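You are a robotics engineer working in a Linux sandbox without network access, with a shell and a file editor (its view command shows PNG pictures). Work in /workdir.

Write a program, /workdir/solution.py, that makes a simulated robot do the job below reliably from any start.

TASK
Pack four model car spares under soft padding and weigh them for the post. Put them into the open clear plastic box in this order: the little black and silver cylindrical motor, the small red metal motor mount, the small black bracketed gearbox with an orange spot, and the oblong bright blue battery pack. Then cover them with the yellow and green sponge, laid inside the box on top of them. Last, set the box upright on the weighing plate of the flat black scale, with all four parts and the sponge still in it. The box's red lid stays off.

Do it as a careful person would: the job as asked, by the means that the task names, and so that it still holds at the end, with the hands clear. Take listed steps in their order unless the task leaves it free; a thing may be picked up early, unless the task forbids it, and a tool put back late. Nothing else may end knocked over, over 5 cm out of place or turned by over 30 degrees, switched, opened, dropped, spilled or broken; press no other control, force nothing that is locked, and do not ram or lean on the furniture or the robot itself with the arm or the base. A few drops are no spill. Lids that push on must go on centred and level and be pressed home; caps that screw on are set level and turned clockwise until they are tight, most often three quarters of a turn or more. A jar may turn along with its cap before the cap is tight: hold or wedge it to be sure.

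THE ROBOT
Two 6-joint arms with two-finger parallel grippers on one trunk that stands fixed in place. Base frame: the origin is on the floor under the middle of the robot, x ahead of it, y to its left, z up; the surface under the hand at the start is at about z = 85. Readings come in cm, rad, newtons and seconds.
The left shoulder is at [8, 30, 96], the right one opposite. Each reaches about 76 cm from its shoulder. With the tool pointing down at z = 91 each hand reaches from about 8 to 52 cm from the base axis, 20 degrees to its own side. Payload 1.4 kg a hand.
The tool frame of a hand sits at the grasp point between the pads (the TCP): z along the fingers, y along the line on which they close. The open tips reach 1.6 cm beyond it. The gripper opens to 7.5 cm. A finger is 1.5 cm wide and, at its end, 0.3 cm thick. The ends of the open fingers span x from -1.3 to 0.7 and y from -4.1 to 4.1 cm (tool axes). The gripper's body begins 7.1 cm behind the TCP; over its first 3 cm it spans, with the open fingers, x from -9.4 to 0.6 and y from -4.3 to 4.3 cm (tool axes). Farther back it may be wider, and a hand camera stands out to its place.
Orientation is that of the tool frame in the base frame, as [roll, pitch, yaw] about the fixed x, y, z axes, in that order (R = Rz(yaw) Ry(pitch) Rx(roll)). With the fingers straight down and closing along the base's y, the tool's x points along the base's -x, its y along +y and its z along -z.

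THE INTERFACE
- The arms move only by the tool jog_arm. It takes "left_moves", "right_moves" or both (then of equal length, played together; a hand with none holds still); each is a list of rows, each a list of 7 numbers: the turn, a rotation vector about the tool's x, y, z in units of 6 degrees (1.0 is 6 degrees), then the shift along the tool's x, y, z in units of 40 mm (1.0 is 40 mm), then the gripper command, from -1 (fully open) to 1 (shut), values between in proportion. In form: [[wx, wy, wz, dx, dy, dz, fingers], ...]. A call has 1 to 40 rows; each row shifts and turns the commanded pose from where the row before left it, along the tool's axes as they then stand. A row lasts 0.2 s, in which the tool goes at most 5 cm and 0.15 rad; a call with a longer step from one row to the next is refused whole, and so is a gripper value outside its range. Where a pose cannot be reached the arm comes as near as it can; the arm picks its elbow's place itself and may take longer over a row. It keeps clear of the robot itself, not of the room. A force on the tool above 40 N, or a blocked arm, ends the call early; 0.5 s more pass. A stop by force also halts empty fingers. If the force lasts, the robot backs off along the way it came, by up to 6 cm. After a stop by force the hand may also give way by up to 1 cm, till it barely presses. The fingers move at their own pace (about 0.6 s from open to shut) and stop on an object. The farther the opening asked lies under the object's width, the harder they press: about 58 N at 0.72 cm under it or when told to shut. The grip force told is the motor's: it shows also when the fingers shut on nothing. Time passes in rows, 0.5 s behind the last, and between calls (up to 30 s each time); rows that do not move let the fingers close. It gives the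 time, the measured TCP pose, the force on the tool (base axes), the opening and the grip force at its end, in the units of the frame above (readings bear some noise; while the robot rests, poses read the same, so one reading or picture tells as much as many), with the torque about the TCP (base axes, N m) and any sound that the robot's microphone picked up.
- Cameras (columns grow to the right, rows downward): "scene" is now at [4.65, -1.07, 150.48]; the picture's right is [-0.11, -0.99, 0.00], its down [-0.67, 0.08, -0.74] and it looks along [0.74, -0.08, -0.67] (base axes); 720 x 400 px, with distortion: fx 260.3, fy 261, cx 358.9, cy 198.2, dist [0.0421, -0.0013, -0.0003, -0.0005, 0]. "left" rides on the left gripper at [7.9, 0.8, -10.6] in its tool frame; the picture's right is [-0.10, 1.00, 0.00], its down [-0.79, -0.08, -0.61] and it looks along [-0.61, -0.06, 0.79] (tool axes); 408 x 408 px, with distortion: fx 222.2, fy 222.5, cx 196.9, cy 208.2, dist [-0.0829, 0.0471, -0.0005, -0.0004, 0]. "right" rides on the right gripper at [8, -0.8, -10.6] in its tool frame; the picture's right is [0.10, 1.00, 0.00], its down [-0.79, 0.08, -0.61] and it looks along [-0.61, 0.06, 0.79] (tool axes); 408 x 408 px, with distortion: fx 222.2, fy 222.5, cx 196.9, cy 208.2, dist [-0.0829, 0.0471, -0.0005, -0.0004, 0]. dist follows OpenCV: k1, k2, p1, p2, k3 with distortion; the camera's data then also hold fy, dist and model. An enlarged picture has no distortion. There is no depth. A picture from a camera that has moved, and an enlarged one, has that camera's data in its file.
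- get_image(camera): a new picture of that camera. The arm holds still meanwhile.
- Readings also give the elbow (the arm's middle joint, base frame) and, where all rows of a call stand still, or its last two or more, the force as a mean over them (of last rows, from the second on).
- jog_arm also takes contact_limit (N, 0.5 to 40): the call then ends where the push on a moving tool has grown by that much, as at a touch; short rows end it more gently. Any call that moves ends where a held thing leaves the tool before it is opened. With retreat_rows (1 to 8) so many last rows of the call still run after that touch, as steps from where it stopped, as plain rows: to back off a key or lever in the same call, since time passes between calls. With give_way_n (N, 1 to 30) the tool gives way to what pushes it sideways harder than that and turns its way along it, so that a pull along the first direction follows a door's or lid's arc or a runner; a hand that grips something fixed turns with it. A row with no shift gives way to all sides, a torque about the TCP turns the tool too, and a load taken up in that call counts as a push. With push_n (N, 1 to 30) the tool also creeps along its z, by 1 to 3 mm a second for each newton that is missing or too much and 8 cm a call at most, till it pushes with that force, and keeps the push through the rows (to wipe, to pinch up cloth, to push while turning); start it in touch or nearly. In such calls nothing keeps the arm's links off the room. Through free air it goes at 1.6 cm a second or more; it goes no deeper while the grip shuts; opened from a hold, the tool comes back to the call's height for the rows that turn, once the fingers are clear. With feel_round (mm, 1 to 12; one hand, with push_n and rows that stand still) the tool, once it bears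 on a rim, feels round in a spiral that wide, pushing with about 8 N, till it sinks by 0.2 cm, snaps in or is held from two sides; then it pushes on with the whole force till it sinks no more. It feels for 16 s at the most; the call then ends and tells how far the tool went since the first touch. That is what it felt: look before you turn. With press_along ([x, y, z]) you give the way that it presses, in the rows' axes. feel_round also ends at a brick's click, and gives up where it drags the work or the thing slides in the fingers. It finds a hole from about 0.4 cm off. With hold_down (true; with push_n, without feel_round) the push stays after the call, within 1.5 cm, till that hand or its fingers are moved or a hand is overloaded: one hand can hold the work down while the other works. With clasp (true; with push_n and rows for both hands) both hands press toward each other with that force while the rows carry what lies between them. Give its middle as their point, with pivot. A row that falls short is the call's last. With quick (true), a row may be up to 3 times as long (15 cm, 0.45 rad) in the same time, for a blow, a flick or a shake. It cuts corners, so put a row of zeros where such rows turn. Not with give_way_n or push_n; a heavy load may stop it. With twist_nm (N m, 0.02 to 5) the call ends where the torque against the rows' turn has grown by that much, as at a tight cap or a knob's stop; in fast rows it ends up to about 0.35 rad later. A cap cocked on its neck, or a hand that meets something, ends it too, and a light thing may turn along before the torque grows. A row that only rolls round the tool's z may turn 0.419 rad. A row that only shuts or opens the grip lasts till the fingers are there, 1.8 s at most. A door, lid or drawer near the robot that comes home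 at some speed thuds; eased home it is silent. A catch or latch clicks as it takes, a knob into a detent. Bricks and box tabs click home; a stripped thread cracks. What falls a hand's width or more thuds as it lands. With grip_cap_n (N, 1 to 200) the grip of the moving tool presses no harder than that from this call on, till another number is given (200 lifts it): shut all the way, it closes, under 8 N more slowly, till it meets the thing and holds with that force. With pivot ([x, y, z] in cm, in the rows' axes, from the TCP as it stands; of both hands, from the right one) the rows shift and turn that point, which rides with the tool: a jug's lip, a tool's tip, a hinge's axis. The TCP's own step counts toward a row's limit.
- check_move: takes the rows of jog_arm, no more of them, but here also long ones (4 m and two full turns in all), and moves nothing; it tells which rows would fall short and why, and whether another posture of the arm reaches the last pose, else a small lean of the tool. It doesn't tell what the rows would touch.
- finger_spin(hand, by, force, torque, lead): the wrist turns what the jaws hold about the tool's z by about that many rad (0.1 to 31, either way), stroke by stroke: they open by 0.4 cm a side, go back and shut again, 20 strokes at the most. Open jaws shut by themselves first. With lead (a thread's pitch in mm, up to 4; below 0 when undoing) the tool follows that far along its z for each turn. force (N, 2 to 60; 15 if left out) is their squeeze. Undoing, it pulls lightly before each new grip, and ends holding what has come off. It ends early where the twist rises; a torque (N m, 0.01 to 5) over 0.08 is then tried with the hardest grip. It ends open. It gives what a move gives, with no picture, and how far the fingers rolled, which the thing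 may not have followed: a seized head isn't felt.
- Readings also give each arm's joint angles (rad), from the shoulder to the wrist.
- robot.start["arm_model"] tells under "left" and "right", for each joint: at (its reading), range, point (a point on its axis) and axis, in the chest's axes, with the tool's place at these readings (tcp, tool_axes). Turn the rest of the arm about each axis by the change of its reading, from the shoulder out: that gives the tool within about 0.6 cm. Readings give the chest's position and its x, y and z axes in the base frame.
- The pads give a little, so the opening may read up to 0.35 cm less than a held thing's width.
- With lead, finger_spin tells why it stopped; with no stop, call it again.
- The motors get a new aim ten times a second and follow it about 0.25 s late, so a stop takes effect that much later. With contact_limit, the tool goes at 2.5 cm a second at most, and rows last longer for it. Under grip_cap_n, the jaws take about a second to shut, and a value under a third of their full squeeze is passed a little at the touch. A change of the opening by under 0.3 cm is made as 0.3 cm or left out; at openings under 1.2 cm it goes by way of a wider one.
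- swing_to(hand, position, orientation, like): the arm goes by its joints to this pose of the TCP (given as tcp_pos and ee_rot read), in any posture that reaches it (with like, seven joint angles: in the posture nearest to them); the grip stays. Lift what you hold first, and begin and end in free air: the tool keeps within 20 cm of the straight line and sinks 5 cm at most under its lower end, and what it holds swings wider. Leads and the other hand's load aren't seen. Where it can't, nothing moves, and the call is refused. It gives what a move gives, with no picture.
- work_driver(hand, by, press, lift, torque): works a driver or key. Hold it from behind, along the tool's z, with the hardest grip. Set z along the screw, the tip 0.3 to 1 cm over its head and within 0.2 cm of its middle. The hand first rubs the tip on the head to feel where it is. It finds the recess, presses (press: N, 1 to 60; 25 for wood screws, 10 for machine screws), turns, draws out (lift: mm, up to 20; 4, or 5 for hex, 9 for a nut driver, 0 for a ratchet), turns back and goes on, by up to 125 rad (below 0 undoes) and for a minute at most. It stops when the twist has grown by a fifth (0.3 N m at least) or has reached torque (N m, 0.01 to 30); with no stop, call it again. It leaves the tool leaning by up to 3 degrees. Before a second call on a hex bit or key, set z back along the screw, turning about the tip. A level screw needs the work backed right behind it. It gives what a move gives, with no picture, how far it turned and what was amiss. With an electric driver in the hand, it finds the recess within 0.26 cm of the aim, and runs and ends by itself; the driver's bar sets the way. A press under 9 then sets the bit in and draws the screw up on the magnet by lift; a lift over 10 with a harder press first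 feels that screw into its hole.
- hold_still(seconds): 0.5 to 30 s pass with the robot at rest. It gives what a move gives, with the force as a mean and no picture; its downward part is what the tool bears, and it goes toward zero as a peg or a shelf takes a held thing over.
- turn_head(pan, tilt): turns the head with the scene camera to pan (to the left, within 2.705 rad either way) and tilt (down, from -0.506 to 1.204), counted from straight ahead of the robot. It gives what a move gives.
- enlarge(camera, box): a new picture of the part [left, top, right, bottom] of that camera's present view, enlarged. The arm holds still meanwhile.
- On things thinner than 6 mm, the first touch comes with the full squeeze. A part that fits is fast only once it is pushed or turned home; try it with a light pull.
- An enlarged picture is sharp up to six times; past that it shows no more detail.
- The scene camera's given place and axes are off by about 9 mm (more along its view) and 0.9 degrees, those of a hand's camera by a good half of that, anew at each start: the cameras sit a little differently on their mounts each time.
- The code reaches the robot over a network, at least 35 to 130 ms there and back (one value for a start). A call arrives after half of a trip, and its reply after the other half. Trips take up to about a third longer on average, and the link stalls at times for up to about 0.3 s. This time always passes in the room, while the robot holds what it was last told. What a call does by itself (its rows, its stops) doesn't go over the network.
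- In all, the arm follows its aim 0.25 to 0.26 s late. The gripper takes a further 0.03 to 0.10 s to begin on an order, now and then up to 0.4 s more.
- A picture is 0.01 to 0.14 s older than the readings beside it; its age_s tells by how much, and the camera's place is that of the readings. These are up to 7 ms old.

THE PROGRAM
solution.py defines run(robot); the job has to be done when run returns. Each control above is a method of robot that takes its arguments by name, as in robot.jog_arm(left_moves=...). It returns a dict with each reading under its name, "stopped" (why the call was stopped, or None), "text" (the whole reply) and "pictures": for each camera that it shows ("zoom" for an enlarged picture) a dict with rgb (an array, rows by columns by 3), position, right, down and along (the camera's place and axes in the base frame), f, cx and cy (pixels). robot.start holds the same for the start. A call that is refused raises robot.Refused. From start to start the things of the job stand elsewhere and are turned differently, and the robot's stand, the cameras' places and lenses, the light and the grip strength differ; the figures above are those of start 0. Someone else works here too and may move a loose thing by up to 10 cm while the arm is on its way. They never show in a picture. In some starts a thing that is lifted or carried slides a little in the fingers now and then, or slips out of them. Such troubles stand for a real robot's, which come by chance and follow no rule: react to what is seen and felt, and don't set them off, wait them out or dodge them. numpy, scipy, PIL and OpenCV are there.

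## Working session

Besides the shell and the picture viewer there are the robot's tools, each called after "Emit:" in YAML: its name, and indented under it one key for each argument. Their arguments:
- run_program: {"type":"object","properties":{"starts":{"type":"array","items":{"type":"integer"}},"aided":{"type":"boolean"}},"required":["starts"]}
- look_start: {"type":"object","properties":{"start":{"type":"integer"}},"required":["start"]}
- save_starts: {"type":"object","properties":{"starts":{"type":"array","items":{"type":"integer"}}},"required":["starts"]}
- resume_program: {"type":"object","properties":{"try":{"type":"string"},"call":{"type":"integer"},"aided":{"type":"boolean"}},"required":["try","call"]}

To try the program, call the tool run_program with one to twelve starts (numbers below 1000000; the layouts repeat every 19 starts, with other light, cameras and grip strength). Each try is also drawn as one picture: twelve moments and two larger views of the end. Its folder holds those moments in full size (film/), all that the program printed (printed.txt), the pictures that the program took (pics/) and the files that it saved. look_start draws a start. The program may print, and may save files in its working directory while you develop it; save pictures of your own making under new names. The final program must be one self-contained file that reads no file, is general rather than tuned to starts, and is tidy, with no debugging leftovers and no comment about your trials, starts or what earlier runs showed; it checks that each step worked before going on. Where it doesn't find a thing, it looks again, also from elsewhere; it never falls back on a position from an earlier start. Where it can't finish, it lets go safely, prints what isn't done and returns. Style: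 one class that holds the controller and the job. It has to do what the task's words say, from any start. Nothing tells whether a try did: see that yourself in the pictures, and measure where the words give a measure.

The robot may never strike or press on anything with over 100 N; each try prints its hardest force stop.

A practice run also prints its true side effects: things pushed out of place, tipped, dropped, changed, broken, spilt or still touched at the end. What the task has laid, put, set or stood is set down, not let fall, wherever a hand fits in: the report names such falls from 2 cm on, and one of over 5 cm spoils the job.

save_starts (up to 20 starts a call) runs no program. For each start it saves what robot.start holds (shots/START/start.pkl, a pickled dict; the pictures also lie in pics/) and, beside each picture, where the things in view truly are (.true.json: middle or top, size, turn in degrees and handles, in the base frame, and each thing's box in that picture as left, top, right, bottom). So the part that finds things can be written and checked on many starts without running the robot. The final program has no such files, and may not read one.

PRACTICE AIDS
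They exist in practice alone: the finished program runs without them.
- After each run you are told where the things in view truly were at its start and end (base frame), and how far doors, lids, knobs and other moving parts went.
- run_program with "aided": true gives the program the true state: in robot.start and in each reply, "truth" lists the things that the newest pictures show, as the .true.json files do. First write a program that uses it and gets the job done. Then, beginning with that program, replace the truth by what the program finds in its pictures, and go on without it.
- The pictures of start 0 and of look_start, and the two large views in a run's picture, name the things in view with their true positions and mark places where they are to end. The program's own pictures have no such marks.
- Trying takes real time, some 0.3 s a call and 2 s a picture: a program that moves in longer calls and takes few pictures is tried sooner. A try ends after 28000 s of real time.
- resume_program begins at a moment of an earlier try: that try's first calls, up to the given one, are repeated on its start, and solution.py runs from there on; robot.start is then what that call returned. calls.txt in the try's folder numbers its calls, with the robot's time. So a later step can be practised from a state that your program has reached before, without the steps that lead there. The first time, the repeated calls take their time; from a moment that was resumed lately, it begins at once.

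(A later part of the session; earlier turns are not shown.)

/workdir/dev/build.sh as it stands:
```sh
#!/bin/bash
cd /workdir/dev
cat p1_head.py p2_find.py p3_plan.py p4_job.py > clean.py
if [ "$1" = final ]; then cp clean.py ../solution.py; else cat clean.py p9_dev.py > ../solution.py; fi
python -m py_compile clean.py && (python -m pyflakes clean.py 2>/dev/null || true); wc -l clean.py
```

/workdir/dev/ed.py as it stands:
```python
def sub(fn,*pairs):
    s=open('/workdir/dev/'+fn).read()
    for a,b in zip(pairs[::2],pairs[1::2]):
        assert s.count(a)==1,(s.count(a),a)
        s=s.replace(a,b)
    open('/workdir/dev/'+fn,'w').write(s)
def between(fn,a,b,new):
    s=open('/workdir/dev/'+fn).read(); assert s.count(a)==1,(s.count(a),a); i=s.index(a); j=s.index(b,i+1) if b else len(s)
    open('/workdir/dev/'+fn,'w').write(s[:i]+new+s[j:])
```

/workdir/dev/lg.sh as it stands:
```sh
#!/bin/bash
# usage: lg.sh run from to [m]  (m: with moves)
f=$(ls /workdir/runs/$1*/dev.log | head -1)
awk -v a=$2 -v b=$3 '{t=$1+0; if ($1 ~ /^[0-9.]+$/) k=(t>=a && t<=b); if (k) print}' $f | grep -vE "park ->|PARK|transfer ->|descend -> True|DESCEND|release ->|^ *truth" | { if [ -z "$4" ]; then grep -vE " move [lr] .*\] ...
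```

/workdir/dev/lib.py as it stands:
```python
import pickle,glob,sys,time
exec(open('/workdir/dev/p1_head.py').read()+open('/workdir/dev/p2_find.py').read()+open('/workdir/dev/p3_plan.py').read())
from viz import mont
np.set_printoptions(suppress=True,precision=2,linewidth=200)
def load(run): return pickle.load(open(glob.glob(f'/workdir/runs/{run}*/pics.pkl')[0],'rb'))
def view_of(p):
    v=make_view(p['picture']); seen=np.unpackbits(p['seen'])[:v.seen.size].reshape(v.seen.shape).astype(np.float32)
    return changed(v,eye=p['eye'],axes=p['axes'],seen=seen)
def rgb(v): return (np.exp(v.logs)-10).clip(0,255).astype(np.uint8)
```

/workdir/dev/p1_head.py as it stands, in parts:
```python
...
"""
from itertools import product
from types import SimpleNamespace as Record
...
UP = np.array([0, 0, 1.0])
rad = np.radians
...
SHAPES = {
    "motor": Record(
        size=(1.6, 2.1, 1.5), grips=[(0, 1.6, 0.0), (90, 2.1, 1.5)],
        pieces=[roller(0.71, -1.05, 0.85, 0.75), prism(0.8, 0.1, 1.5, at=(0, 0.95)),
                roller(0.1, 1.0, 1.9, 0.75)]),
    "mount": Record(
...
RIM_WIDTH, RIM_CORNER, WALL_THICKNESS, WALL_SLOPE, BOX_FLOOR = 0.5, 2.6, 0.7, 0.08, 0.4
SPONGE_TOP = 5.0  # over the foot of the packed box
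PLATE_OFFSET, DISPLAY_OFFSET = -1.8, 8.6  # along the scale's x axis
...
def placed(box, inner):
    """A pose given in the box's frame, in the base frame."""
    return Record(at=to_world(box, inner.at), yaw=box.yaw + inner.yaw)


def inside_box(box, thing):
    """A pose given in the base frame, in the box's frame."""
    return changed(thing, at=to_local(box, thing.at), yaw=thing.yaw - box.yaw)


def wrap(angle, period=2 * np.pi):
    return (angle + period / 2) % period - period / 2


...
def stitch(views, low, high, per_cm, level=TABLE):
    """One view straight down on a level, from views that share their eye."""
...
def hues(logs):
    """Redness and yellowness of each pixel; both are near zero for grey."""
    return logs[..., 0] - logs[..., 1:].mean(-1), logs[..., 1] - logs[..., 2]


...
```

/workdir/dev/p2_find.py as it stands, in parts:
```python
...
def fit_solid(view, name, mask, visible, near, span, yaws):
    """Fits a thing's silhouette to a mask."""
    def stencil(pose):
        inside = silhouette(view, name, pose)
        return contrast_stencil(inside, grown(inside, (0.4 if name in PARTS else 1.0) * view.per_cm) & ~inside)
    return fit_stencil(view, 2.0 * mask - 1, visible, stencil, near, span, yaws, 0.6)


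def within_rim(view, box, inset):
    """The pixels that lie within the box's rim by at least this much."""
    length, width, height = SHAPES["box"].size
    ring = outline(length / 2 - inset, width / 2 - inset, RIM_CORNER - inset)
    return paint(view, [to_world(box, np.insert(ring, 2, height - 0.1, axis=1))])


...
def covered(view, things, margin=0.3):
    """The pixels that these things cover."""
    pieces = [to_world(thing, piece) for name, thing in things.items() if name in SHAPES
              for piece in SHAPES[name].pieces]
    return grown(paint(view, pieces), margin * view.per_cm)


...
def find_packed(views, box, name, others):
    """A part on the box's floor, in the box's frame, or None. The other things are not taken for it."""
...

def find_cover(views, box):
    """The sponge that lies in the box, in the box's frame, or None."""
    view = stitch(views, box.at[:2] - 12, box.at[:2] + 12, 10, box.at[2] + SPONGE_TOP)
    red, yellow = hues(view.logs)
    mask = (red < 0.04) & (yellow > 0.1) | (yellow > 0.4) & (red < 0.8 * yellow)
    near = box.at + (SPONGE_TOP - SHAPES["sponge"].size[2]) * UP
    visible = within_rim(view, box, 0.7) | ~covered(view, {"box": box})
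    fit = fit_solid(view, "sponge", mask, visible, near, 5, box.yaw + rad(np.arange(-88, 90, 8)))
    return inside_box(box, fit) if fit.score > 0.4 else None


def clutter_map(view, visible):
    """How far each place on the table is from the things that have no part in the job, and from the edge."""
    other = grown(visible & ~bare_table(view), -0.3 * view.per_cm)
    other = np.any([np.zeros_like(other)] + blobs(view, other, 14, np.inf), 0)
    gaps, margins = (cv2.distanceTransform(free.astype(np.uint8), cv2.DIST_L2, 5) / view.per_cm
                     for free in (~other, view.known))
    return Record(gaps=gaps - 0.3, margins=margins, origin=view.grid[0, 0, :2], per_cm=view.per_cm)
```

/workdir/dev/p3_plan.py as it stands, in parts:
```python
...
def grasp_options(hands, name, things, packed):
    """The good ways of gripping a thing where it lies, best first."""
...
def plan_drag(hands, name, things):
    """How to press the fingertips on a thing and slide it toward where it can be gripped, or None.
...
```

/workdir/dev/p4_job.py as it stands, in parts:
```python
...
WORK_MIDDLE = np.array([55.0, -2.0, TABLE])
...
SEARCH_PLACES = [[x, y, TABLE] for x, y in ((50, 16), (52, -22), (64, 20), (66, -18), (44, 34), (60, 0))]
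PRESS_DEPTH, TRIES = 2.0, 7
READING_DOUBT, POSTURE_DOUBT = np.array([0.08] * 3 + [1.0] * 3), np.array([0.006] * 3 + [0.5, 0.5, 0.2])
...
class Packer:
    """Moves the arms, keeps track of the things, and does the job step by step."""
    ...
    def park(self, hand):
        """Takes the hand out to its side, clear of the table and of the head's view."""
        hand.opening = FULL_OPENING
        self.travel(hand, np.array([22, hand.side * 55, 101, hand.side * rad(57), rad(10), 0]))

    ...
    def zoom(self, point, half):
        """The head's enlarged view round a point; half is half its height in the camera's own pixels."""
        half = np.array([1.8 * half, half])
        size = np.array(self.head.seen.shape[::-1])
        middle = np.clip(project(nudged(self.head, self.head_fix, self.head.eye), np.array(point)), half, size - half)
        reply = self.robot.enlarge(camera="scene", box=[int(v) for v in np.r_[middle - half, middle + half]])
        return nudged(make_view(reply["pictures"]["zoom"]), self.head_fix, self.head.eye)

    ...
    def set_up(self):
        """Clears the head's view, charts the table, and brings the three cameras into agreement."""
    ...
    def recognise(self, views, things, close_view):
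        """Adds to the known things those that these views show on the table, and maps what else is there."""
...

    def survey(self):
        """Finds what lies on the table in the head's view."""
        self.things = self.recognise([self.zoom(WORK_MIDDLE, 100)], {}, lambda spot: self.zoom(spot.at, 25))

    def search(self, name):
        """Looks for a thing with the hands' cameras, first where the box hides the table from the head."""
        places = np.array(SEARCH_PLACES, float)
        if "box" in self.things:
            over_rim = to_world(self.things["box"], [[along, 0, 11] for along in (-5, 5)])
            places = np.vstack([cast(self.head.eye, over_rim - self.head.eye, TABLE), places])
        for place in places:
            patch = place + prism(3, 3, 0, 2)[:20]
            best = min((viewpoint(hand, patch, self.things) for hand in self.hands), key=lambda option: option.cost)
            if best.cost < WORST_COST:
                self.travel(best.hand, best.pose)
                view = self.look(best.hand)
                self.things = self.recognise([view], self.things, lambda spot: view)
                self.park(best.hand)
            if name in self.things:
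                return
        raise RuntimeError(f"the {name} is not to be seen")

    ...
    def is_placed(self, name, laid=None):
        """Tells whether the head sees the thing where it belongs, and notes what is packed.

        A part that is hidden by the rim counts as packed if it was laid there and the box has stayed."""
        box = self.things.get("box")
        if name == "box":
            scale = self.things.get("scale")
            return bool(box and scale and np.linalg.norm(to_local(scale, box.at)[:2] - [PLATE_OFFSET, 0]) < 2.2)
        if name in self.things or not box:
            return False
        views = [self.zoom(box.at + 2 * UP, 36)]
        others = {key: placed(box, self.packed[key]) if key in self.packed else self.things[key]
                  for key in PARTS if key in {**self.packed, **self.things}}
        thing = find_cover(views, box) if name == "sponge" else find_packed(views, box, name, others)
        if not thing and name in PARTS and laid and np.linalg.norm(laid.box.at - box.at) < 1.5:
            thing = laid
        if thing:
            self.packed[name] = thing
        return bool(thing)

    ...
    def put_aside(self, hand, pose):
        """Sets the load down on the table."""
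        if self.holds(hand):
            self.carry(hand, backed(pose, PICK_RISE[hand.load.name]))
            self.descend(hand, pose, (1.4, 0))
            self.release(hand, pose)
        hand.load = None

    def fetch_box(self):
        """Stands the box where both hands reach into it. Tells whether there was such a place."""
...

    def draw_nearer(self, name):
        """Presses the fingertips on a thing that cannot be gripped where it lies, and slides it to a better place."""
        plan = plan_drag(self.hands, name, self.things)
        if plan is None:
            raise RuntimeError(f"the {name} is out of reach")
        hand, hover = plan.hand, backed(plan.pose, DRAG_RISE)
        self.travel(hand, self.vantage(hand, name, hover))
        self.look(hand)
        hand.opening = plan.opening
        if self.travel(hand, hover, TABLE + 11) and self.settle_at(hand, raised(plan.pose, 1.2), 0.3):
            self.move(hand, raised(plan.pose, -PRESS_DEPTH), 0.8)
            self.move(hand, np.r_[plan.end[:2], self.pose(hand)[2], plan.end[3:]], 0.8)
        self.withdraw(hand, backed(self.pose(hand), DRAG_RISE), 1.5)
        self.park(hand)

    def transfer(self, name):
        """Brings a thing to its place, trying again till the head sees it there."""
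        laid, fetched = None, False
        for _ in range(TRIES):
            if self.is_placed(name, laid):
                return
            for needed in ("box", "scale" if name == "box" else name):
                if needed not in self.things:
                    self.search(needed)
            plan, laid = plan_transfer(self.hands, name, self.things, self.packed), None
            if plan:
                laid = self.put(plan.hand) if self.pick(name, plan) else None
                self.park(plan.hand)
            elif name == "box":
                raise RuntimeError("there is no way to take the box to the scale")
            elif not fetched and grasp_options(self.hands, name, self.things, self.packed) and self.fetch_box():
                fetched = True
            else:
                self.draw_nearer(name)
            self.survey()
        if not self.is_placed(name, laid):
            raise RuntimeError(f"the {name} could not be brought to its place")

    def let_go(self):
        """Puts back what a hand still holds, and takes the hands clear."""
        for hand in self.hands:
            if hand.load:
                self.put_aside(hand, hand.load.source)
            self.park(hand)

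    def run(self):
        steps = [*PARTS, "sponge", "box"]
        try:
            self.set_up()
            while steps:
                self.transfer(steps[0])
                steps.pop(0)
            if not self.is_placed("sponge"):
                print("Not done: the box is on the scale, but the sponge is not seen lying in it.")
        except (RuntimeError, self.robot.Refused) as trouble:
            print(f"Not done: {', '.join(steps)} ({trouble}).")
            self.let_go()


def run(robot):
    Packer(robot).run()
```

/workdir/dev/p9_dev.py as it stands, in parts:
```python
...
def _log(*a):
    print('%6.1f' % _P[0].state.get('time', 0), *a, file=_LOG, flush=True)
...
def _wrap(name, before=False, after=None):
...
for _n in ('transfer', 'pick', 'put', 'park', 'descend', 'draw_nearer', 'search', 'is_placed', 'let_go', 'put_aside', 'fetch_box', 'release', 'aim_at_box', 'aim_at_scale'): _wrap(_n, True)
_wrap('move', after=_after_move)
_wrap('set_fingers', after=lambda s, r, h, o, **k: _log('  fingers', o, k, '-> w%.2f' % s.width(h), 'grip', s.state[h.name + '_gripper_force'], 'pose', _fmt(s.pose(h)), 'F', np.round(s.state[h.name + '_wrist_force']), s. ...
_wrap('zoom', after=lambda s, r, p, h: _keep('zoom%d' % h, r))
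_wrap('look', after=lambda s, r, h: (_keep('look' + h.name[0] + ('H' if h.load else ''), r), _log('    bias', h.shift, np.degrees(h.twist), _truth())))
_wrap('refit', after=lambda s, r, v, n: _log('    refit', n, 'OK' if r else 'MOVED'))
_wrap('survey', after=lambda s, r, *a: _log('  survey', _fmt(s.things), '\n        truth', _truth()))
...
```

```bash
cd /workdir/dev; python - <<'E'
from ed import *
between('p2_find.py','def find_cover(views, box):','def clutter_map','''def find_cover(views, box, top):
    """The sponge in or on the box with its top at this height, in the box's frame, or None."""
    view = stitch(views, box.at[:2] - 14, box.at[:2] + 14, 10, box.at[2] + top)
    red, yellow = hues(view.logs)
    mask = (red < 0.04) & (yellow > 0.1) | (yellow > 0.4) & (red < 0.8 * yellow)
    near = box.at + (top - SHAPES["sponge"].size[2]) * UP
    visible = within_rim(view, box, 0.7) | ~covered(view, {"box": box}) | mask
    fit = fit_solid(view, "sponge", mask, visible, near, 7, box.yaw + rad(np.arange(-88, 90, 8)))
    return inside_box(box, fit) if fit.score > 0.4 else None


def lies_flat(cover):
    """Whether the sponge, seen at this pose in the box's frame, fits between the walls."""
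    return cover.score > 0.6 and abs(cover.at[0]) < 3.3 and abs(cover.at[1]) < 1.3 and abs(wrap(cover.yaw)) < rad(20)


''')
sub('p1_head.py','SPONGE_TOP = 5.0  # over the foot of the packed box','SPONGE_TOP, PERCHED_TOP = 5.0, 8.0  # over the foot of the box, as it lies on the parts or on the rim')
sub('p4_job.py',
'''        if name in self.things or not box:
            return False
        views = [self.zoom(box.at + 2 * UP, 36)]
        others = {key: placed(box, self.packed[key]) if key in self.packed else self.things[key]
                  for key in PARTS if key in {**self.packed, **self.things}}
        thing = find_cover(views, box) if name == "sponge" else find_packed(views, box, name, others)
        if not thing and name in PARTS and laid and np.linalg.norm(laid.box.at - box.at) < 1.5:
            thing = laid
''','''        self.packed.pop(name, None)
        if name in self.things or not box:
            return False
        views = [self.zoom(box.at + 2 * UP, 36)]
        if name == "sponge":
            thing = find_cover(views, box, SPONGE_TOP)
            if thing and not lies_flat(thing):
                self.things[name], thing = placed(box, find_cover(views, box, PERCHED_TOP) or thing), None
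        else:
            others = {key: placed(box, self.packed[key]) if key in self.packed else self.things[key]
                      for key in PARTS if key in {**self.packed, **self.things}}
            thing = find_packed(views, box, name, others)
            if not thing and laid and np.linalg.norm(laid.box.at - box.at) < 1.5:
                thing = laid
''',
'''        """Looks for a thing with the hands' cameras, first where the box hides the table from the head."""
        places''','''        """Looks again with the head, then with the hands' cameras, first where the box hides the table."""
        self.survey()
        places''',
'''        for place in places:
            patch =''','''        for place in places:
            if name in self.things:
                return
            patch =''',
'''                self.park(best.hand)
            if name in self.things:
                return
        raise RuntimeError(f"the {name} is not to be seen")''','''                self.park(best.hand)
        if name not in self.things:
            raise RuntimeError(f"the {name} is not to be seen")''',
'''    def draw_nearer(self, name):
        """Presses the fingertips on a thing that cannot be gripped where it lies, and slides it to a better place."""
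        plan = plan_drag(self.hands, name, self.things)
        if plan is None:
            raise RuntimeError(f"the {name} is out of reach")
        hand''','''    def draw_nearer(self, name, plan):
        """Presses the fingertips on a thing that cannot be gripped where it lies, and slides it to a better place."""
        hand''',
'''            elif not fetched and grasp_options(self.hands, name, self.things, self.packed) and self.fetch_box():
                fetched = True
            else:
                self.draw_nearer(name)
''','''            else:
                drag = plan_drag(self.hands, name, self.things)
                box_in_way = drag is None or grasp_options(self.hands, name, self.things, self.packed)
                if box_in_way and not fetched and self.fetch_box():
                    fetched = True
                elif drag:
                    self.draw_nearer(name, drag)
                else:
                    raise RuntimeError(f"the {name} is out of reach")
''',
'PRESS_DEPTH, TRIES = 2.0, 7','PRESS_DEPTH, TRIES = 2.0, 10')
between('p4_job.py','    def let_go(self):','def run(robot)','''    def let_go(self):
        """Puts back what a hand still holds, and takes the hands clear."""
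        for hand in self.hands:
            with suppress(self.robot.Refused):
                if hand.load:
                    self.put_aside(hand, hand.load.source)
                self.park(hand)

    def run(self):
        """Does the steps in order. The last two come up again, as a check that they still hold."""
        steps = [*PARTS, "sponge", "box", "sponge", "box"]
        try:
            self.set_up()
            while steps:
                self.transfer(steps[0])
                steps.pop(0)
        except Exception as trouble:
            print(f"Not done: {', '.join(dict.fromkeys(steps))} ({trouble}).")
            self.let_go()


''')
sub('p1_head.py','from itertools import product','from contextlib import suppress\nfrom itertools import product')
sub('p9_dev.py',"_wrap('move', after=_after_move)","""_wrap('move', after=_after_move)
_lg = Packer.let_go
def _let_go(self):
    _log(traceback.format_exc()[-900:]); _lg(self)
Packer.let_go = _let_go""")
E
./build.sh; cat > t20.py <<'E'
from lib import *
fm=lambda r:'None' if r is None else '(%.1f,%.1f y%.0f s%.2f)%s'%(*r.at[:2],np.degrees(r.yaw),r.score,'' if lies_flat(r) else ' ASKEW')
for d in sorted(glob.glob('/workdir/runs/0*/pics.pkl')):
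    run=d.split('/')[3]
    if int(run[:3])<int(sys.argv[1]): continue
    print(run,[fm(find_cover([view_of(p)],p['things']['box'],SPONGE_TOP)) for p in load(run) if p['tag'] in('zoom33','zoom36') and p['step'] in ('sponge','box') and 'box' in p['things']])
E
python t20.py 6
```

```text
1401 clean.py
006_start2 ['None']
007_start1 ['None']
007_start2 []
007_start7 ['None', '(1.2,0.4 y0 s0.89)']
007_start8 ['None', '(0.4,0.2 y0 s0.93)', '(0.4,0.2 y0 s0.94)', '(0.2,0.5 y0 s0.92)', '(0.2,0.5 y0 s0.92)']
008_start10 []
008_start14 []
009_start10 []
010_start0 ['(1.2,0.2 y-2 s0.94)', '(1.2,0.1 y-4 s0.91)']
010_start1 ['(-0.3,0.1 y-4 s0.92)']
010_start10 ['(-0.3,0.1 y-4 s0.92)']
010_start14 ['None']
011_start22 ['(1.1,0.6 y0 s0.89)', '(1.2,0.7 y2 s0.88)']
011_start26 ['(1.3,0.3 y2 s0.91)', '(1.2,0.5 y4 s0.87)']
011_start29 ['(0.8,0.8 y-6 s0.79)', '(1.1,0.5 y2 s0.68)']
011_start33 []
012_start48 ['(0.2,0.2 y0 s0.86)', '(0.2,0.1 y-8 s0.89)']
012_start52 ['(-0.8,0.1 y-4 s0.96)', '(-0.9,0.0 y-4 s0.94)']
```

```bash
cd /workdir/dev; python - <<'E'
from ed import *
sub('p2_find.py','cover.score > 0.6 and','cover.score > 0.5 and')
sub('p4_job.py','''    def survey(self):
        """Finds what lies on the table in the head's view."""
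        self.things = self.recognise([self.zoom(WORK_MIDDLE, 100)], {}, lambda spot: self.zoom(spot.at, 25))
''','''    def survey(self, known=()):
        """Finds what lies on the table in the head's view, besides the known things."""
        self.things = self.recognise([self.zoom(WORK_MIDDLE, 100)], known, lambda spot: self.zoom(spot.at, 25))
''','''        self.survey()
        places''','''        self.survey(self.things)
        places''')
E
grep -n '"clutter": clutter_map' p4_job.py; ./build.sh
cat > sumry.py <<'E'
import re,glob,sys
for d in sorted(glob.glob(f'/workdir/runs/{sys.argv[1]}*/dev.log')):
    L=open(d).read().split('\n'); ev=[]; step=''
    for l in L:
        m=re.match(r' *([\d.]+) +(.*)',l)
        if not m: continue
        t,s=m.groups(); t=t.split('.')[0]
        if s.startswith('TRANSFER'): step=s.split()[1][:3]
        for key,tag in (('pick -> False','PICKFAIL'),('put -> None','PUTNONE'),('DRAW_NEARER','drag'),('FETCH_BOX','fetch'),('SEARCH','SEARCH'),('descend -> False','descF'),('LET_GO','LETGO'),('register -> None','reg0'),('find_packed','fp0' if '-> None' in s else None),('find_cover','fc0' if '-> None' in s else None),('refit','moved' if 'MOVED' in s else None)):
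            if s.startswith(key) and tag: ev.append(f'{step}:{tag}@{t}')
        if re.search(r'\] (force|contact|block|held|slip|[A-Za-z]{4,})',s) and s.startswith('move'): ev.append(f'{step}:stop@{t}')
        if s.startswith('fingers 0.0') and step=='spo': ev.append('w'+re.search(r'w([\d.]+)',s).group(1))
        if s.startswith('find_cover -> ('): ev.append(re.search(r'\(.*\)',s).group(0).replace(',1.8 ',' '))
    print(d.split('/')[3],L[-2].split()[0],' '.join(ev),open(d.replace('dev.log','printed.txt')).read().strip()[:150])
E
python sumry.py 012
```

```text
240:        return {"clutter": clutter_map(view, visible), **things}
1401 clean.py
012_start48 414.0 spo:drag@252 w2.86 spo:stop@308 spo:PICKFAIL@312 w3.37 (0.21,0.22 y0 s0.86) (0.20,0.10 y-8 s0.88) 
012_start52 466.0 mot:reg0@73 mou:reg0@130 spo:drag@267 spo:reg0@276 spo:fetch@297 w0.67 w0.13 spo:PICKFAIL@363 w3.06 (-0.84,0.14 y-4 s0.96) (-0.85,0.04 y-4 s0.94) 
```

```bash
cd /workdir/dev; W=220 ./lg.sh 012_start48 304 313 m
```

```text
 305.2 fingers 0.0 {'grip_cap_n': 8.0} -> w2.86 grip 5.1 pose [61.50 -13.15 89.16 | -28 41 7] F [1. 1. 1.] 
 306.4 move r [61.69 -13.09 91.16 | -29 42 9] err [-0.35 -0.12 -1.51] [ 1.2 -1.4 -1.9] w2.53 F [ 1. 0. -2.] 
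 308.8 move r [58.21 -12.23 96.76 | 333 40 6] err [ 0.27 -0.36 -0.74] [ 0.3 -0. -0.2] w0.00 F [2. 1. 0.] stopped in row 6 (right hand): the held thing left the tool; the commanded pose is now the measured one
 310.6 fingers 7.5 {} -> w7.46 grip 0.1 pose [58.49 -12.60 96.02 | -27 40 6] F [-2. -1. -1.] 
 311.6 move r [58.45 -12.61 98.02 | -28 41 8] err [ 0.04 -0.02 -0.93] [ 0.6 -0.7 -1. ] w7.46 F [8. 4. 2.] 
 312.4 move r [58.21 -12.23 96.76 | 333 40 6] err [-0.03 -0.14 0.46] [0.1 0.5 0.3] w7.46 F [-7. -4. -3.] 
 312.4 pick -> False
```

Emit:
run_program:
  starts: [21,23,24,25,27,28,30,71]
  aided: true

```text
start 21: the program ran to its end; ended at 359 s after 196 calls; force stops 0; side effects: none; picture: runs/013_start21/film.png
truly, at the start (base frame, cm): brushless motor middle [43.1, 16.8, 85.8], turned 4.0 degrees; food box middle [45.0, -5.0, 88.0], turned -90.0 degrees; motor mount middle [55.8, 19.7, 85.5], turned -108.0 degrees; small bracketed gearbox middle [60.4, 9.4, 85.6], turned 109.0 degrees; small battery pack middle [45.0, 9.3, 85.5], turned 174.0 degrees; sponge middle [50.8, -23.1, 86.6]; scale pan top [59.2, -5.0, 86.8], turned 90.0 degrees; scale middle [61.0, -5.0, 85.9], turned 90.0 degrees; scale tare button middle [69.6, 0.5, 86.9], slid to -0.0 (shut 0.0, open 0.2); front right wheel middle [73.1, -58.0, 96.6], turned to -0.0 degrees (shut 0.0, open 360.0); light kit lead middle [74.3, -58.5, 85.9], turned -90.0 degrees
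truly, at the end (base frame, cm): brushless motor middle [60.5, -3.0, 88.0], turned 86.0 degrees; food box middle [59.2, -5.8, 89.8], turned -90.0 degrees; motor mount middle [57.7, -2.7, 87.7], turned -102.0 degrees; sponge middle [59.2, -7.0, 90.1]; scale pan top [59.2, -5.0, 86.8], turned 90.0 degrees
truly, parts that move: scale tare button slides from 0 (shut) to 2 (open) mm: -0 at the start, -0 to -0 on the way, -0 at the end; front right wheel turns from 0 (shut) to 360 (open) degrees: -0 at the start, -0 to -0 on the way, -0 at the end; front left wheel turns from 0 (shut) to 360 (open) degrees: -0 at the start, -0 to -0 on the way, -0 at the end; battery strap turns from 0 (shut) to 180 (open) degrees: 180 at the start, 180 to 180 on the way, 180 at the end; steering tie rod turns from 0 (shut) to 30 (open) degrees: -0 at the start, -0 to -0 on the way, -0 at the end; left steering knuckle turns from 0 (shut) to 28 (open) degrees: 0 at the start, 0 to 0 on the way, 0 at the end; radio power switch slides from 0 (shut) to 10 (open) mm: 0 at the start, 0 to 0 on the way, 0 at the end; throttle stick turns from 0 (shut) to 25 (open) degrees: 0 at the start, 0 to 0 on the way, 0 at the end

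start 23: the program ran to its end; ended at 355 s after 151 calls; force stops 0; side effects: motor on the floor; picture: runs/013_start23/film.png
truly, at the start (base frame, cm): brushless motor middle [41.2, 23.1, 85.8], turned 7.0 degrees; food box middle [45.0, -5.0, 88.0], turned -90.0 degrees; motor mount middle [41.7, 18.1, 85.5], turned 112.0 degrees; small bracketed gearbox middle [59.1, 14.6, 85.6], turned 146.0 degrees; small battery pack middle [61.0, 22.6, 85.5], turned 150.0 degrees; sponge middle [62.7, -24.0, 86.6]; scale pan top [59.2, -5.0, 86.8], turned 90.0 degrees; scale middle [61.0, -5.0, 85.9], turned 90.0 degrees; scale tare button middle [69.6, 0.5, 86.9], slid to -0.0 (shut 0.0, open 0.2); front right wheel middle [73.1, -58.0, 96.6], turned to -0.0 degrees (shut 0.0, open 360.0); light kit lead middle [74.3, -58.5, 85.9], turned -90.0 degrees
truly, at the end (base frame, cm): food box middle [45.0, -5.0, 88.0], turned -90.0 degrees; motor mount middle [41.7, 18.1, 85.5], turned 112.0 degrees; small bracketed gearbox middle [59.1, 14.6, 85.6], turned 146.0 degrees; small battery pack middle [61.0, 22.6, 85.5], turned 150.0 degrees; sponge middle [65.1, -27.5, 86.6]; scale pan top [59.2, -5.0, 86.8], turned 90.0 degrees
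truly, parts that move: scale tare button slides from 0 (shut) to 2 (open) mm: -0 at the start, -0 to -0 on the way, -0 at the end; front right wheel turns from 0 (shut) to 360 (open) degrees: -0 at the start, -0 to -0 on the way, -0 at the end; battery strap turns from 0 (shut) to 180 (open) degrees: 180 at the start, 180 to 180 on the way, 180 at the end; radio power switch slides from 0 (shut) to 10 (open) mm: 0 at the start, 0 to 0 on the way, 0 at the end; front left wheel turns from 0 (shut) to 360 (open) degrees: -0 at the start, -0 to -0 on the way, -0 at the end; steering tie rod turns from 0 (shut) to 30 (open) degrees: -0 at the start, -0 to -0 on the way, -0 at the end; left steering knuckle turns from 0 (shut) to 28 (open) degrees: 0 at the start, 0 to 0 on the way, 0 at the end; steering servo arm turns from 0 (shut) to 30 (open) degrees: 0 at the start, 0 to 0 on the way, 0 at the end
Not done: motor, mount, gearbox, battery, sponge, box (the motor is not to be seen).

start 24: the program ran to its end; ended at 341 s after 194 calls; force stops 0; side effects: none; picture: runs/013_start24/film.png
truly, at the start (base frame, cm): brushless motor middle [40.2, 18.0, 85.8], turned 135.0 degrees; food box middle [45.0, -5.0, 88.0], turned -90.0 degrees; motor mount middle [49.1, 12.8, 85.5], turned -2.0 degrees; small bracketed gearbox middle [64.9, 19.0, 85.6], turned -3.0 degrees; small battery pack middle [46.2, 8.0, 85.5], turned -156.0 degrees; sponge middle [52.8, -29.3, 86.6]; scale pan top [59.2, -5.0, 86.8], turned 90.0 degrees; scale middle [61.0, -5.0, 85.9], turned 90.0 degrees; scale tare button middle [69.6, 0.5, 86.9], slid to -0.0 (shut 0.0, open 0.2); front right wheel middle [73.1, -58.0, 96.6], turned to -0.0 degrees (shut 0.0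, open 360.0)
truly, at the end (base frame, cm): brushless motor middle [60.9, -1.4, 88.0], turned 89.0 degrees; food box middle [59.5, -4.5, 89.8], turned -90.0 degrees; motor mount middle [58.4, -1.6, 87.7], turned 77.0 degrees; small bracketed gearbox middle [59.7, -4.4, 87.8], turned -8.0 degrees; small battery pack middle [58.8, -7.9, 87.7], turned -175.0 degrees; sponge middle [59.5, -5.4, 90.1]
truly, parts that move: scale tare button slides from 0 (shut) to 2 (open) mm: -0 at the start, -0 to -0 on the way, -0 at the end; front right wheel turns from 0 (shut) to 360 (open) degrees: -0 at the start, -0 to -0 on the way, -0 at the end; throttle stick turns from 0 (shut) to 25 (open) degrees: 0 at the start, 0 to 0 on the way, 0 at the end; radio power switch slides from 0 (shut) to 10 (open) mm: 0 at the start, 0 to 0 on the way, 0 at the end; front left wheel turns from 0 (shut) to 360 (open) degrees: -0 at the start, -0 to -0 on the way, -0 at the end; battery strap turns from 0 (shut) to 180 (open) degrees: 180 at the start, 180 to 180 on the way, 180 at the end; steering tie rod turns from 0 (shut) to 30 (open) degrees: -0 at the start, -0 to -0 on the way, -0 at the end; steering servo arm turns from 0 (shut) to 30 (open) degrees: 0 at the start, 0 to 0 on the way, 0 at the end

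start 25: the program ran to its end; ended at 372 s after 184 calls; force stops 0; side effects: none; picture: runs/013_start25/film.png
truly, at the start (base frame, cm): brushless motor middle [46.0, 7.6, 85.8], turned -134.0 degrees; food box middle [45.0, -5.0, 88.0], turned -90.0 degrees; motor mount middle [45.1, 16.7, 85.5], turned 132.0 degrees; small bracketed gearbox middle [56.1, 12.0, 85.6], turned -178.0 degrees; small battery pack middle [57.2, 21.6, 85.5], turned 117.0 degrees; sponge middle [49.4, -30.2, 86.6]; scale pan top [59.2, -5.0, 86.8], turned 90.0 degrees; scale middle [61.0, -5.0, 85.9], turned 90.0 degrees; scale tare button middle [69.6, 0.5, 86.9], slid to -0.0 (shut 0.0, open 0.2); front right wheel middle [73.1, -58.0, 96.6], turned to -0.0 degrees (shut 0.0, open 360.0); light kit lead middle [74.3, -58.5, 85.9], turned -90.0 degrees
truly, at the end (base frame, cm): brushless motor middle [60.2, -1.6, 88.0], turned -86.0 degrees; food box middle [59.5, -4.6, 89.8], turned -89.0 degrees; motor mount middle [57.7, -2.0, 87.7], turned 86.0 degrees; small bracketed gearbox middle [59.5, -5.1, 87.8], turned -176.0 degrees; small battery pack middle [59.3, -8.1, 87.7], turned 165.0 degrees; sponge middle [59.6, -5.7, 90.1]; scale pan top [59.2, -5.0, 86.8], turned 90.0 degrees
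truly, parts that move: scale tare button slides from 0 (shut) to 2 (open) mm: -0 at the start, -0 to -0 on the way, -0 at the end; front right wheel turns from 0 (shut) to 360 (open) degrees: -0 at the start, -0 to -0 on the way, -0 at the end; front left wheel turns from 0 (shut) to 360 (open) degrees: -0 at the start, -0 to -0 on the way, -0 at the end; battery strap turns from 0 (shut) to 180 (open) degrees: 180 at the start, 180 to 180 on the way, 180 at the end; radio power switch slides from 0 (shut) to 10 (open) mm: 0 at the start, 0 to 0 on the way, 0 at the end; steering stick turns from 0 (shut) to 25 (open) degrees: -0 at the start, -0 to -0 on the way, -0 at the end; throttle stick turns from 0 (shut) to 25 (open) degrees: 0 at the start, 0 to 0 on the way, 0 at the end; steering tie rod turns from 0 (shut) to 30 (open) degrees: -0 at the start, -0 to -0 on the way, -0 at the end

start 27: the program ran to its end; ended at 369 s after 200 calls; force stops 0; side effects: none; picture: runs/013_start27/film.png
truly, at the start (base frame, cm): brushless motor middle [39.1, 13.3, 85.8], turned 94.0 degrees; food box middle [40.0, -10.0, 88.0], turned -90.0 degrees; motor mount middle [40.6, 1.9, 85.5], turned 33.0 degrees; small bracketed gearbox middle [49.7, 18.8, 85.6], turned -138.0 degrees; small battery pack middle [48.8, 13.8, 85.5], turned 75.0 degrees; sponge middle [43.4, -33.8, 86.6]; scale pan top [54.2, -10.0, 86.8], turned 90.0 degrees; scale middle [56.0, -10.0, 85.9], turned 90.0 degrees; scale tare button middle [64.6, -4.5, 86.9], slid to -0.0 (shut 0.0, open 0.2); pickup body shell middle [78.9, 10.5, 88.8], turned -90.0 degrees
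truly, at the end (base frame, cm): brushless motor middle [53.5, -3.9, 88.0], turned 33.0 degrees; food box middle [54.4, -9.1, 89.8], turned -90.0 degrees; motor mount middle [53.0, -5.8, 87.7], turned -12.0 degrees; small bracketed gearbox middle [54.7, -9.4, 87.8], turned -90.0 degrees; small battery pack middle [54.3, -12.9, 87.7], turned 176.0 degrees; sponge middle [54.3, -10.1, 90.0]; scale pan top [54.2, -10.0, 86.8], turned 90.0 degrees
truly, parts that move: scale tare button slides from 0 (shut) to 2 (open) mm: -0 at the start, -0 to -0 on the way, -0 at the end; throttle stick turns from 0 (shut) to 25 (open) degrees: 0 at the start, 0 to 0 on the way, 0 at the end; radio power switch slides from 0 (shut) to 10 (open) mm: 0 at the start, 0 to 0 on the way, 0 at the end; steering stick turns from 0 (shut) to 25 (open) degrees: -0 at the start, -0 to -0 on the way, -0 at the end; front right wheel turns from 0 (shut) to 360 (open) degrees: -0 at the start, -0 to -0 on the way, -0 at the end

start 28: the program ran to its end; ended at 210 s after 107 calls; force stops 0; side effects: none; picture: runs/013_start28/film.png
truly, at the start (base frame, cm): brushless motor middle [57.4, 11.1, 85.8], turned 32.0 degrees; food box middle [45.0, -10.0, 88.0], turned -90.0 degrees; motor mount middle [42.1, 2.0, 85.5], turned 152.0 degrees; small bracketed gearbox middle [60.0, 17.2, 85.6], turned -13.0 degrees; small battery pack middle [42.7, 12.8, 85.5], turned 138.0 degrees; sponge middle [58.0, -32.8, 86.6]; scale pan top [59.2, -10.0, 86.8], turned 90.0 degrees; scale middle [61.0, -10.0, 85.9], turned 90.0 degrees; scale tare button middle [69.6, -4.5, 86.9], slid to -0.0 (shut 0.0, open 0.2)
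truly, at the end (base frame, cm): brushless motor middle [57.4, 11.1, 85.8], turned 32.0 degrees; food box middle [45.0, -10.0, 88.0], turned -90.0 degrees; motor mount middle [42.1, 2.0, 85.5], turned 152.0 degrees; small bracketed gearbox middle [60.0, 17.2, 85.6], turned -13.0 degrees; small battery pack middle [42.7, 12.8, 85.5], turned 138.0 degrees; sponge middle [58.0, -32.8, 86.6]; scale pan top [59.2, -10.0, 86.8], turned 90.0 degrees
truly, parts that move: scale tare button slides from 0 (shut) to 2 (open) mm: -0 at the start, -0 to -0 on the way, -0 at the end; radio power switch slides from 0 (shut) to 10 (open) mm: 0 at the start, 0 to 0 on the way, 0 at the end; front right wheel turns from 0 (shut) to 360 (open) degrees: -0 at the start, -0 to -0 on the way, -0 at the end
Not done: motor, mount, gearbox, battery, sponge, box (the motor could not be brought to its place).

start 30: the program ran to its end; ended at 402 s after 211 calls; force stops 0; side effects: none; picture: runs/013_start30/film.png
truly, at the start (base frame, cm): brushless motor middle [41.3, 14.1, 85.8], turned 180.0 degrees; food box middle [45.0, -5.0, 88.0], turned -90.0 degrees; motor mount middle [49.0, 17.7, 85.5], turned 33.0 degrees; small bracketed gearbox middle [68.0, 17.2, 85.6], turned 1.0 degrees; small battery pack middle [47.1, 12.4, 85.5], turned -22.0 degrees; sponge middle [51.3, -29.2, 86.6]; scale pan top [59.2, -5.0, 86.8], turned 90.0 degrees; scale middle [61.0, -5.0, 85.9], turned 90.0 degrees; scale tare button middle [69.6, 0.5, 86.9], slid to -0.0 (shut 0.0, open 0.2); front right wheel middle [73.1, -58.0, 96.6], turned to -0.0 degrees (shut 0.0, open 360.0); light kit lead middle [74.3, -58.5, 85.9], turned -90.0 degrees
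truly, at the end (base frame, cm): brushless motor middle [60.1, -1.6, 88.0], turned -81.0 degrees; food box middle [59.2, -4.7, 89.8], turned -90.0 degrees; motor mount middle [57.6, -2.2, 87.7], turned 90.0 degrees; small bracketed gearbox middle [59.0, -4.7, 87.8], turned 4.0 degrees; small battery pack middle [59.0, -8.0, 87.7], turned -3.0 degrees; sponge middle [59.1, -5.5, 90.1]
truly, parts that move: scale tare button slides from 0 (shut) to 2 (open) mm: -0 at the start, -0 to -0 on the way, -0 at the end; front right wheel turns from 0 (shut) to 360 (open) degrees: -0 at the start, -0 to -0 on the way, -0 at the end; throttle stick turns from 0 (shut) to 25 (open) degrees: 0 at the start, 0 to 0 on the way, 0 at the end; radio power switch slides from 0 (shut) to 10 (open) mm: 0 at the start, 0 to 0 on the way, 0 at the end; front left wheel turns from 0 (shut) to 360 (open) degrees: -0 at the start, -0 to -0 on the way, -0 at the end; battery strap turns from 0 (shut) to 180 (open) degrees: 180 at the start, 180 to 180 on the way, 180 at the end; steering tie rod turns from 0 (shut) to 30 (open) degrees: -0 at the start, -0 to -0 on the way, -0 at the end; steering servo arm turns from 0 (shut) to 30 (open) degrees: 0 at the start, 0 to 0 on the way, 0 at the end

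start 71: the program ran to its end; ended at 677 s after 349 calls; force stops 0; side effects: none; picture: runs/013_start71/film.png
truly, at the start (base frame, cm): brushless motor middle [43.3, 12.7, 85.8], turned 22.0 degrees; food box middle [54.7, -9.1, 88.0], turned -53.0 degrees; motor mount middle [53.9, 22.7, 85.5], turned -35.0 degrees; small bracketed gearbox middle [47.1, 8.3, 85.6], turned 28.0 degrees; small battery pack middle [47.7, 16.3, 85.5], turned -166.0 degrees; sponge middle [76.7, -24.9, 86.6]; scale pan top [66.6, 3.0, 86.8], turned 135.0 degrees; pickup body shell middle [69.6, 35.0, 88.8], turned -45.0 degrees; scale tare button middle [70.1, 14.2, 86.9], slid to -0.0 (shut 0.0, open 0.2); scale middle [67.9, 4.2, 85.9], turned 135.0 degrees
truly, at the end (base frame, cm): brushless motor middle [43.9, 8.0, 86.2], turned -43.0 degrees; food box middle [44.1, 4.4, 88.0], turned -49.0 degrees; motor mount middle [42.0, 5.7, 85.9], turned -141.0 degrees; small bracketed gearbox middle [45.3, 4.0, 86.0], turned 29.0 degrees; small battery pack middle [46.8, 0.8, 85.9], turned 126.0 degrees; sponge middle [51.7, -6.5, 86.6]; scale pan top [66.6, 3.0, 86.8], turned 135.0 degrees
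truly, parts that move: scale tare button slides from 0 (shut) to 2 (open) mm: -0 at the start, -0 to -0 on the way, -0 at the end; throttle stick turns from 0 (shut) to 25 (open) degrees: 0 at the start, 0 to 0 on the way, 0 at the end; radio power switch slides from 0 (shut) to 10 (open) mm: 0 at the start, 0 to 0 on the way, 0 at the end; front right wheel turns from 0 (shut) to 360 (open) degrees: -0 at the start, -0 to -0 on the way, -0 at the end; steering tie rod turns from 0 (shut) to 30 (open) degrees: -0 at the start, -0 to -0 on the way, -0 at the end; left steering knuckle turns from 0 (shut) to 28 (open) degrees: 0 at the start, 0 to 0 on the way, 0 at the end; front left wheel turns from 0 (shut) to 360 (open) degrees: -0 at the start, -0 to -0 on the way, -0 at the end; battery strap turns from 0 (shut) to 180 (open) degrees: 180 at the start, 180 to 180 on the way, 180 at the end
Not done: sponge, box (the sponge could not be brought to its place).
```

```bash
cd /workdir/dev; python sumry.py 013; W=200 ./lg.sh 013_start23 50 90 m | grep -vE "pic |fit_box|find_scale|find_sponge" | head -50
```

```text
013_start21 357.6 w4.73 (1.30,0.31 y4 s0.94) (1.30,0.49 y6 s0.90) 
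013_start23 354.6 mot:stop@62 mot:PICKFAIL@66 mot:fp0@73 mot:SEARCH@73 mot:drag@98 mot:fp0@132 mot:SEARCH@132 mot:reg0@212 mot:drag@219 mot:fp0@252 mot:SEARCH@252 mot:reg0@333 mot:LETGO@354 Not done: motor, mount, gearbox, battery, sponge, box (the motor is not to be seen).
013_start24 340.0 w4.91 (1.10,0.41 y2 s0.92) (1.11,0.48 y6 s0.87) 
013_start25 371.3 w4.90 spo:reg0@296 spo:moved@296 spo:reg0@312 (1.19,0.32 y-4 s0.93) (1.21,0.38 y-0 s0.90) 
013_start27 367.6 mot:stop@75 mot:PUTNONE@75 mou:reg0@116 w4.83 (1.00,0.09 y2 s0.95) (1.10,0.07 y2 s0.94) 
013_start28 210.2 mot:moved@56 mot:PICKFAIL@56 mot:moved@72 mot:PICKFAIL@72 mot:moved@88 mot:PICKFAIL@88 mot:moved@104 mot:PICKFAIL@104 mot:moved@120 mot:PICKFAIL@120 mot:moved@136 mot:PICKFAIL@136 mot:moved@152 mot:PICKFAIL@152 mot:moved@168 mot:PICKFAIL@168 mot:moved@184 mot:PICKFAIL@184 mot:moved@200 mot:PICKFAIL@200 mot:LETGO@208 Not done: motor, mount, gearbox, battery, sponge, box (the motor could not be brought to its place).
013_start30 400.9 mot:PICKFAIL@66 w4.50 (0.90,0.40 y4 s0.92) (1.01,0.27 y2 s0.89) 
013_start71 676.6 mot:moved@63 mot:PICKFAIL@63 mot:PICKFAIL@98 bat:stop@334 bat:descF@334 spo:drag@353 spo:fetch@386 w0.67 spo:drag@437 spo:drag@469 spo:drag@500 spo:drag@528 spo:drag@557 spo:drag@587 spo:drag@618 spo:drag@647 spo:LETGO@676 Not done: sponge, box (the sponge could not be brought to its place).
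 50.6 move l [40.73 25.63 94.61 | -70 25 0] err [0.08 0.04 0.52] [-0.4 0. 0.5] w3.81 F [4. 1. 2.] 
 50.6 register -> <n82 rot [-0.6 0.29 -0.03] shift [0.34 0.52 0.25]>
 50.6 bias [0.38 0.18 0.4 ] [-2.42 -0.27 0.99]
 50.6 fit_small motor -> (41.59,23.31 y-160 s0.59 sh0.45)
 50.6 refit motor OK
 54.2 move l [41.16 24.49 89.61 | -70 25 0] err [ 0.03 -0.31 -0.02] [-0.5 0.8 0.1] w3.81 F [1. 0. 2.] 
 55.3 move l [41.29 24.15 88.21 | -70 25 0] err [-0.11 -0.04 0.07] [-0. -0. -0.2] w3.81 F [1. 2. 2.] 
 56.5 move l [41.41 23.82 86.81 | -70 25 0] err [0.12 0.05 0.06] [-0. 0.1 -0.2] w3.81 F [0. 2. 2.] 
 59.1 fingers 0.0 {'grip_cap_n': 25.0} -> w1.52 grip 24.0 pose [41.55 23.86 86.84 | -70 25 -0] F [3. 2. 3.] 
 60.2 move l [41.99 23.78 88.85 | -71 27 3] err [-0.33 -0.01 -0.95] [ 0.3 -0.9 -1. ] w1.52 F [ 2. 1. -2.] 
 62.6 move l [40.73 25.68 94.61 | -70 25 0] err [-0.2 -0.02 -0.09] [ 0.4 -0.2 0.1] w0.00 F [1. 0. 1.] stopped in row 5 (left hand): the held thing left the tool; the commanded pose is now the measured
 64.2 fingers 3.8000000000000003 {} -> w3.81 grip 0.2 pose [40.53 25.66 94.53 | -70 25 0] F [ 0. -0. -0.] 
 65.4 move l [40.55 25.65 96.53 | -71 26 3] err [-0.18 0.06 -0.41] [ 0.4 -0.4 -0.8] w3.81 F [-5. -1. -4.] 
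 66.2 move l [40.73 25.68 94.61 | -70 25 0] err [-0.09 -0.01 0.6 ] [-0.2 0.3 0.7] w3.81 F [-2. 0. 0.] 
 66.2 pick -> False
 67.4 move l [40.64 25.67 97.50 | -70 25 1] err [ 0.16 0. -0.36] [-0.1 -0.1 0.1] w7.50 F [-2. -1. -2.] 
 73.2 move l [22.00 55.00 101.00 | 57 10 0] err [ 0.29 -0.11 -0.07] [-1. -0.1 -0.5] w7.50 F [ 0. -0. -1.] 
 73.2 survey box:(45.20,-4.79 y-90 s0.71) scale:(60.90,-4.90 y0 s0.97) sponge:(62.67,-23.65 y174 s0.96) gearbox:(59.41,14.62 y140 s0.73 sh0.01) battery:(61.19,22.49 y153 s0.89 sh0.25) mount:(41.93,17.
 73.2 IS_PLACED motor None
 73.2 find_packed motor -> None
 73.2 is_placed -> False
 73.2 SEARCH motor
 73.2 survey box:(45.20,-4.79 y-90 s0.71) scale:(60.90,-4.90 y0 s0.97) sponge:(62.67,-23.65 y174 s0.96) gearbox:(59.41,14.62 y140 s0.73 sh0.01) battery:(61.19,22.49 y153 s0.89 sh0.25) mount:(41.93,17.
 73.2 viewpoint -> <cost 0.2 [50.81 5.94 98.50 | -62 30 0] left>
 73.2 viewpoint -> <cost 0.2 [50.85 -5.46 98.50 | 62 30 0] right>
 80.1 move l [50.81 5.94 98.50 | -62 30 0] err [0.46 0.79 0.37] [ 1.5 -0.2 0.3] w7.50 F [-7. 2. -3.] 
 80.9 move l [50.81 5.94 98.50 | -62 30 0] err [ 0.09 -0.02 0.08] [-0.1 0.2 -0.1] w7.50 F [ 7. -2. 4.] 
 80.9 register -> <n102 rot [ 0.13 -0.18 0.21] shift [-0.31 -0.12 -0.17]>
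 80.9 bias [0.06 0.06 0.23] [-2.56 -0. 0.88]
 87.3 move l [22.00 55.00 101.00 | 57 10 0] err [ 0.95 0.1 -0.72] [-1.5 -0.3 0.1] w7.50 F [5. 5. 2.] 
 88.0 move l [22.00 55.00 101.00 | 57 10 0] err [ 0.01 0.14 -0.03] [0.3 0.2 0.2] w7.50 F [3. 3. 2.] 
 88.0 viewpoint -> <cost 0.9 [46.05 2.80 98.50 | -91 30 0] left>
 88.0 viewpoint -> <cost 0.1 [50.60 -13.02 98.50 | 21 20 0] right>
```

```bash
cd /workdir/dev; W=230 ./lg.sh 013_start28 0 75 | grep -vE "pic |find_scale|find_sponge" | head -50
```

```text
 9.8 fit_box 1.50 -> (53.50,-3.57 y-88 s0.07)
 9.8 fit_box 32 -> (43.38,-10.62 y-89 s0.51)
 9.8 fit_box 1.00 -> (43.30,-10.62 y-90 s0.56)
 19.5 camera_shift -> [0.13 0.13 0.42]
 19.5 register -> <n187 rot [ 0.4 -1.3 0.98] shift [-1.78 -0.95 0.19]>
 22.9 camera_shift -> [-0.05 0. -0.14]
 22.9 register -> <n156 rot [ 0.41 -1.55 0.91] shift [-1.52 -0.9 -0.01]>
 32.7 camera_shift -> [-0.48 0.02 0.27]
 32.7 register -> <n164 rot [-0.91 3.99 2.9 ] shift [-1.8 -0.75 -0.24]>
 37.7 camera_shift -> [ 0. 0.08 -0.03]
 37.7 register -> <n182 rot [-5.01 1.56 1.69] shift [-0.93 -2.18 -1.54]>
 46.8 fit_box 1.50 -> (44.88,-9.48 y-90 s0.64)
 46.8 fit_box 1.00 -> (44.88,-9.48 y-90 s0.64)
 46.8 fit_small battery -> (42.65,13.12 y138 s0.94 sh0.23)
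 46.8 fit_small mount -> (41.98,2.31 y150 s0.83 sh0.17)
 46.8 fit_small motor -> (59.04,17.58 y-22 s0.65 sh0.02)
 46.8 fit_small gearbox -> (59.79,17.48 y-20 s0.75 sh0.02)
 46.8 fit_small motor -> (57.25,11.46 y32 s0.68 sh0.39)
 46.8 fit_small gearbox -> (57.60,11.46 y-65 s0.58 sh0.38)
 46.8 survey box:(44.88,-9.48 y-90 s0.64) scale:(60.67,-9.39 y1 s0.98) sponge:(58.02,-32.14 y39 s0.93) motor:(57.25,11.46 y32 s0.68 sh0.39) gearbox:(59.79,17.48 y-20 s0.75 sh0.02) battery:(42.65,13.12 y138 s0.94 sh0.23) mount:(41.
 46.8 head [-0.06 -0.58 0.59] [ 0.67 0.79 -0.09] [(array([0.08, 0.13, 0.28]), array([-0.16, 0.21, 0.08]), array([-1.15, 1.9 , -1.13])), (array([-0.48, 0.11, 0.24]), array([ 0.46, -1.01, -1.35]), array([ 4.43, -1.37, -3.59]))]
 46.8 TRANSFER motor
 46.8 IS_PLACED motor None
 46.8 is_placed -> False
 46.8 plan_transfer motor -> <cost 0.2 [56.84 12.10 86.75 | 302 35 0] left>
 46.8 PICK motor <cost 0.2 [56.84 12.10 86.75 | 302 35 0] left>
 46.8 viewpoint -> <cost 0.0 [55.40 14.37 94.55 | 302 35 0] left>
 56.7 register -> <n189 rot [-0.18 -0.42 0.09] shift [-0.21 0.38 0.01]>
 56.7 bias [-0.38 0.59 0.09] [-1.65 1.86 -1.27]
 56.7 fit_small motor -> (57.90,9.76 y32 s0.26 sh0.60)
 56.7 refit motor MOVED
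 56.7 pick -> False
 64.4 fit_box 1.50 -> (44.95,-9.48 y-90 s0.64)
 64.4 fit_box 1.00 -> (44.95,-9.48 y-90 s0.64)
 64.4 fit_small motor -> (57.25,11.46 y32 s0.68 sh0.39)
 64.4 fit_small gearbox -> (57.60,11.46 y-65 s0.58 sh0.38)
 64.4 survey box:(44.95,-9.48 y-90 s0.64) scale:(60.67,-9.39 y1 s0.98) sponge:(58.03,-32.13 y40 s0.93) motor:(57.25,11.46 y32 s0.68 sh0.39) gearbox:(59.79,17.48 y-20 s0.75 sh0.02) battery:(42.65,13.12 y138 s0.94 sh0.23) mount:(41.
 64.4 IS_PLACED motor None
 64.4 is_placed -> False
 64.4 plan_transfer motor -> <cost 0.2 [56.84 12.10 86.75 | 302 35 0] left>
 64.4 PICK motor <cost 0.2 [56.84 12.10 86.75 | 302 35 0] left>
 64.4 viewpoint -> <cost 0.0 [55.40 14.37 94.55 | 302 35 0] left>
 72.8 register -> <n195 rot [-0.05 0.03 0.06] shift [ 0.02 0.02 -0.06]>
 72.8 bias [-0.35 0.61 0.03] [-1.67 1.84 -1.35]
 72.8 fit_small motor -> (57.90,9.76 y32 s0.27 sh0.52)
 72.8 refit motor MOVED
 72.8 pick -> False
```

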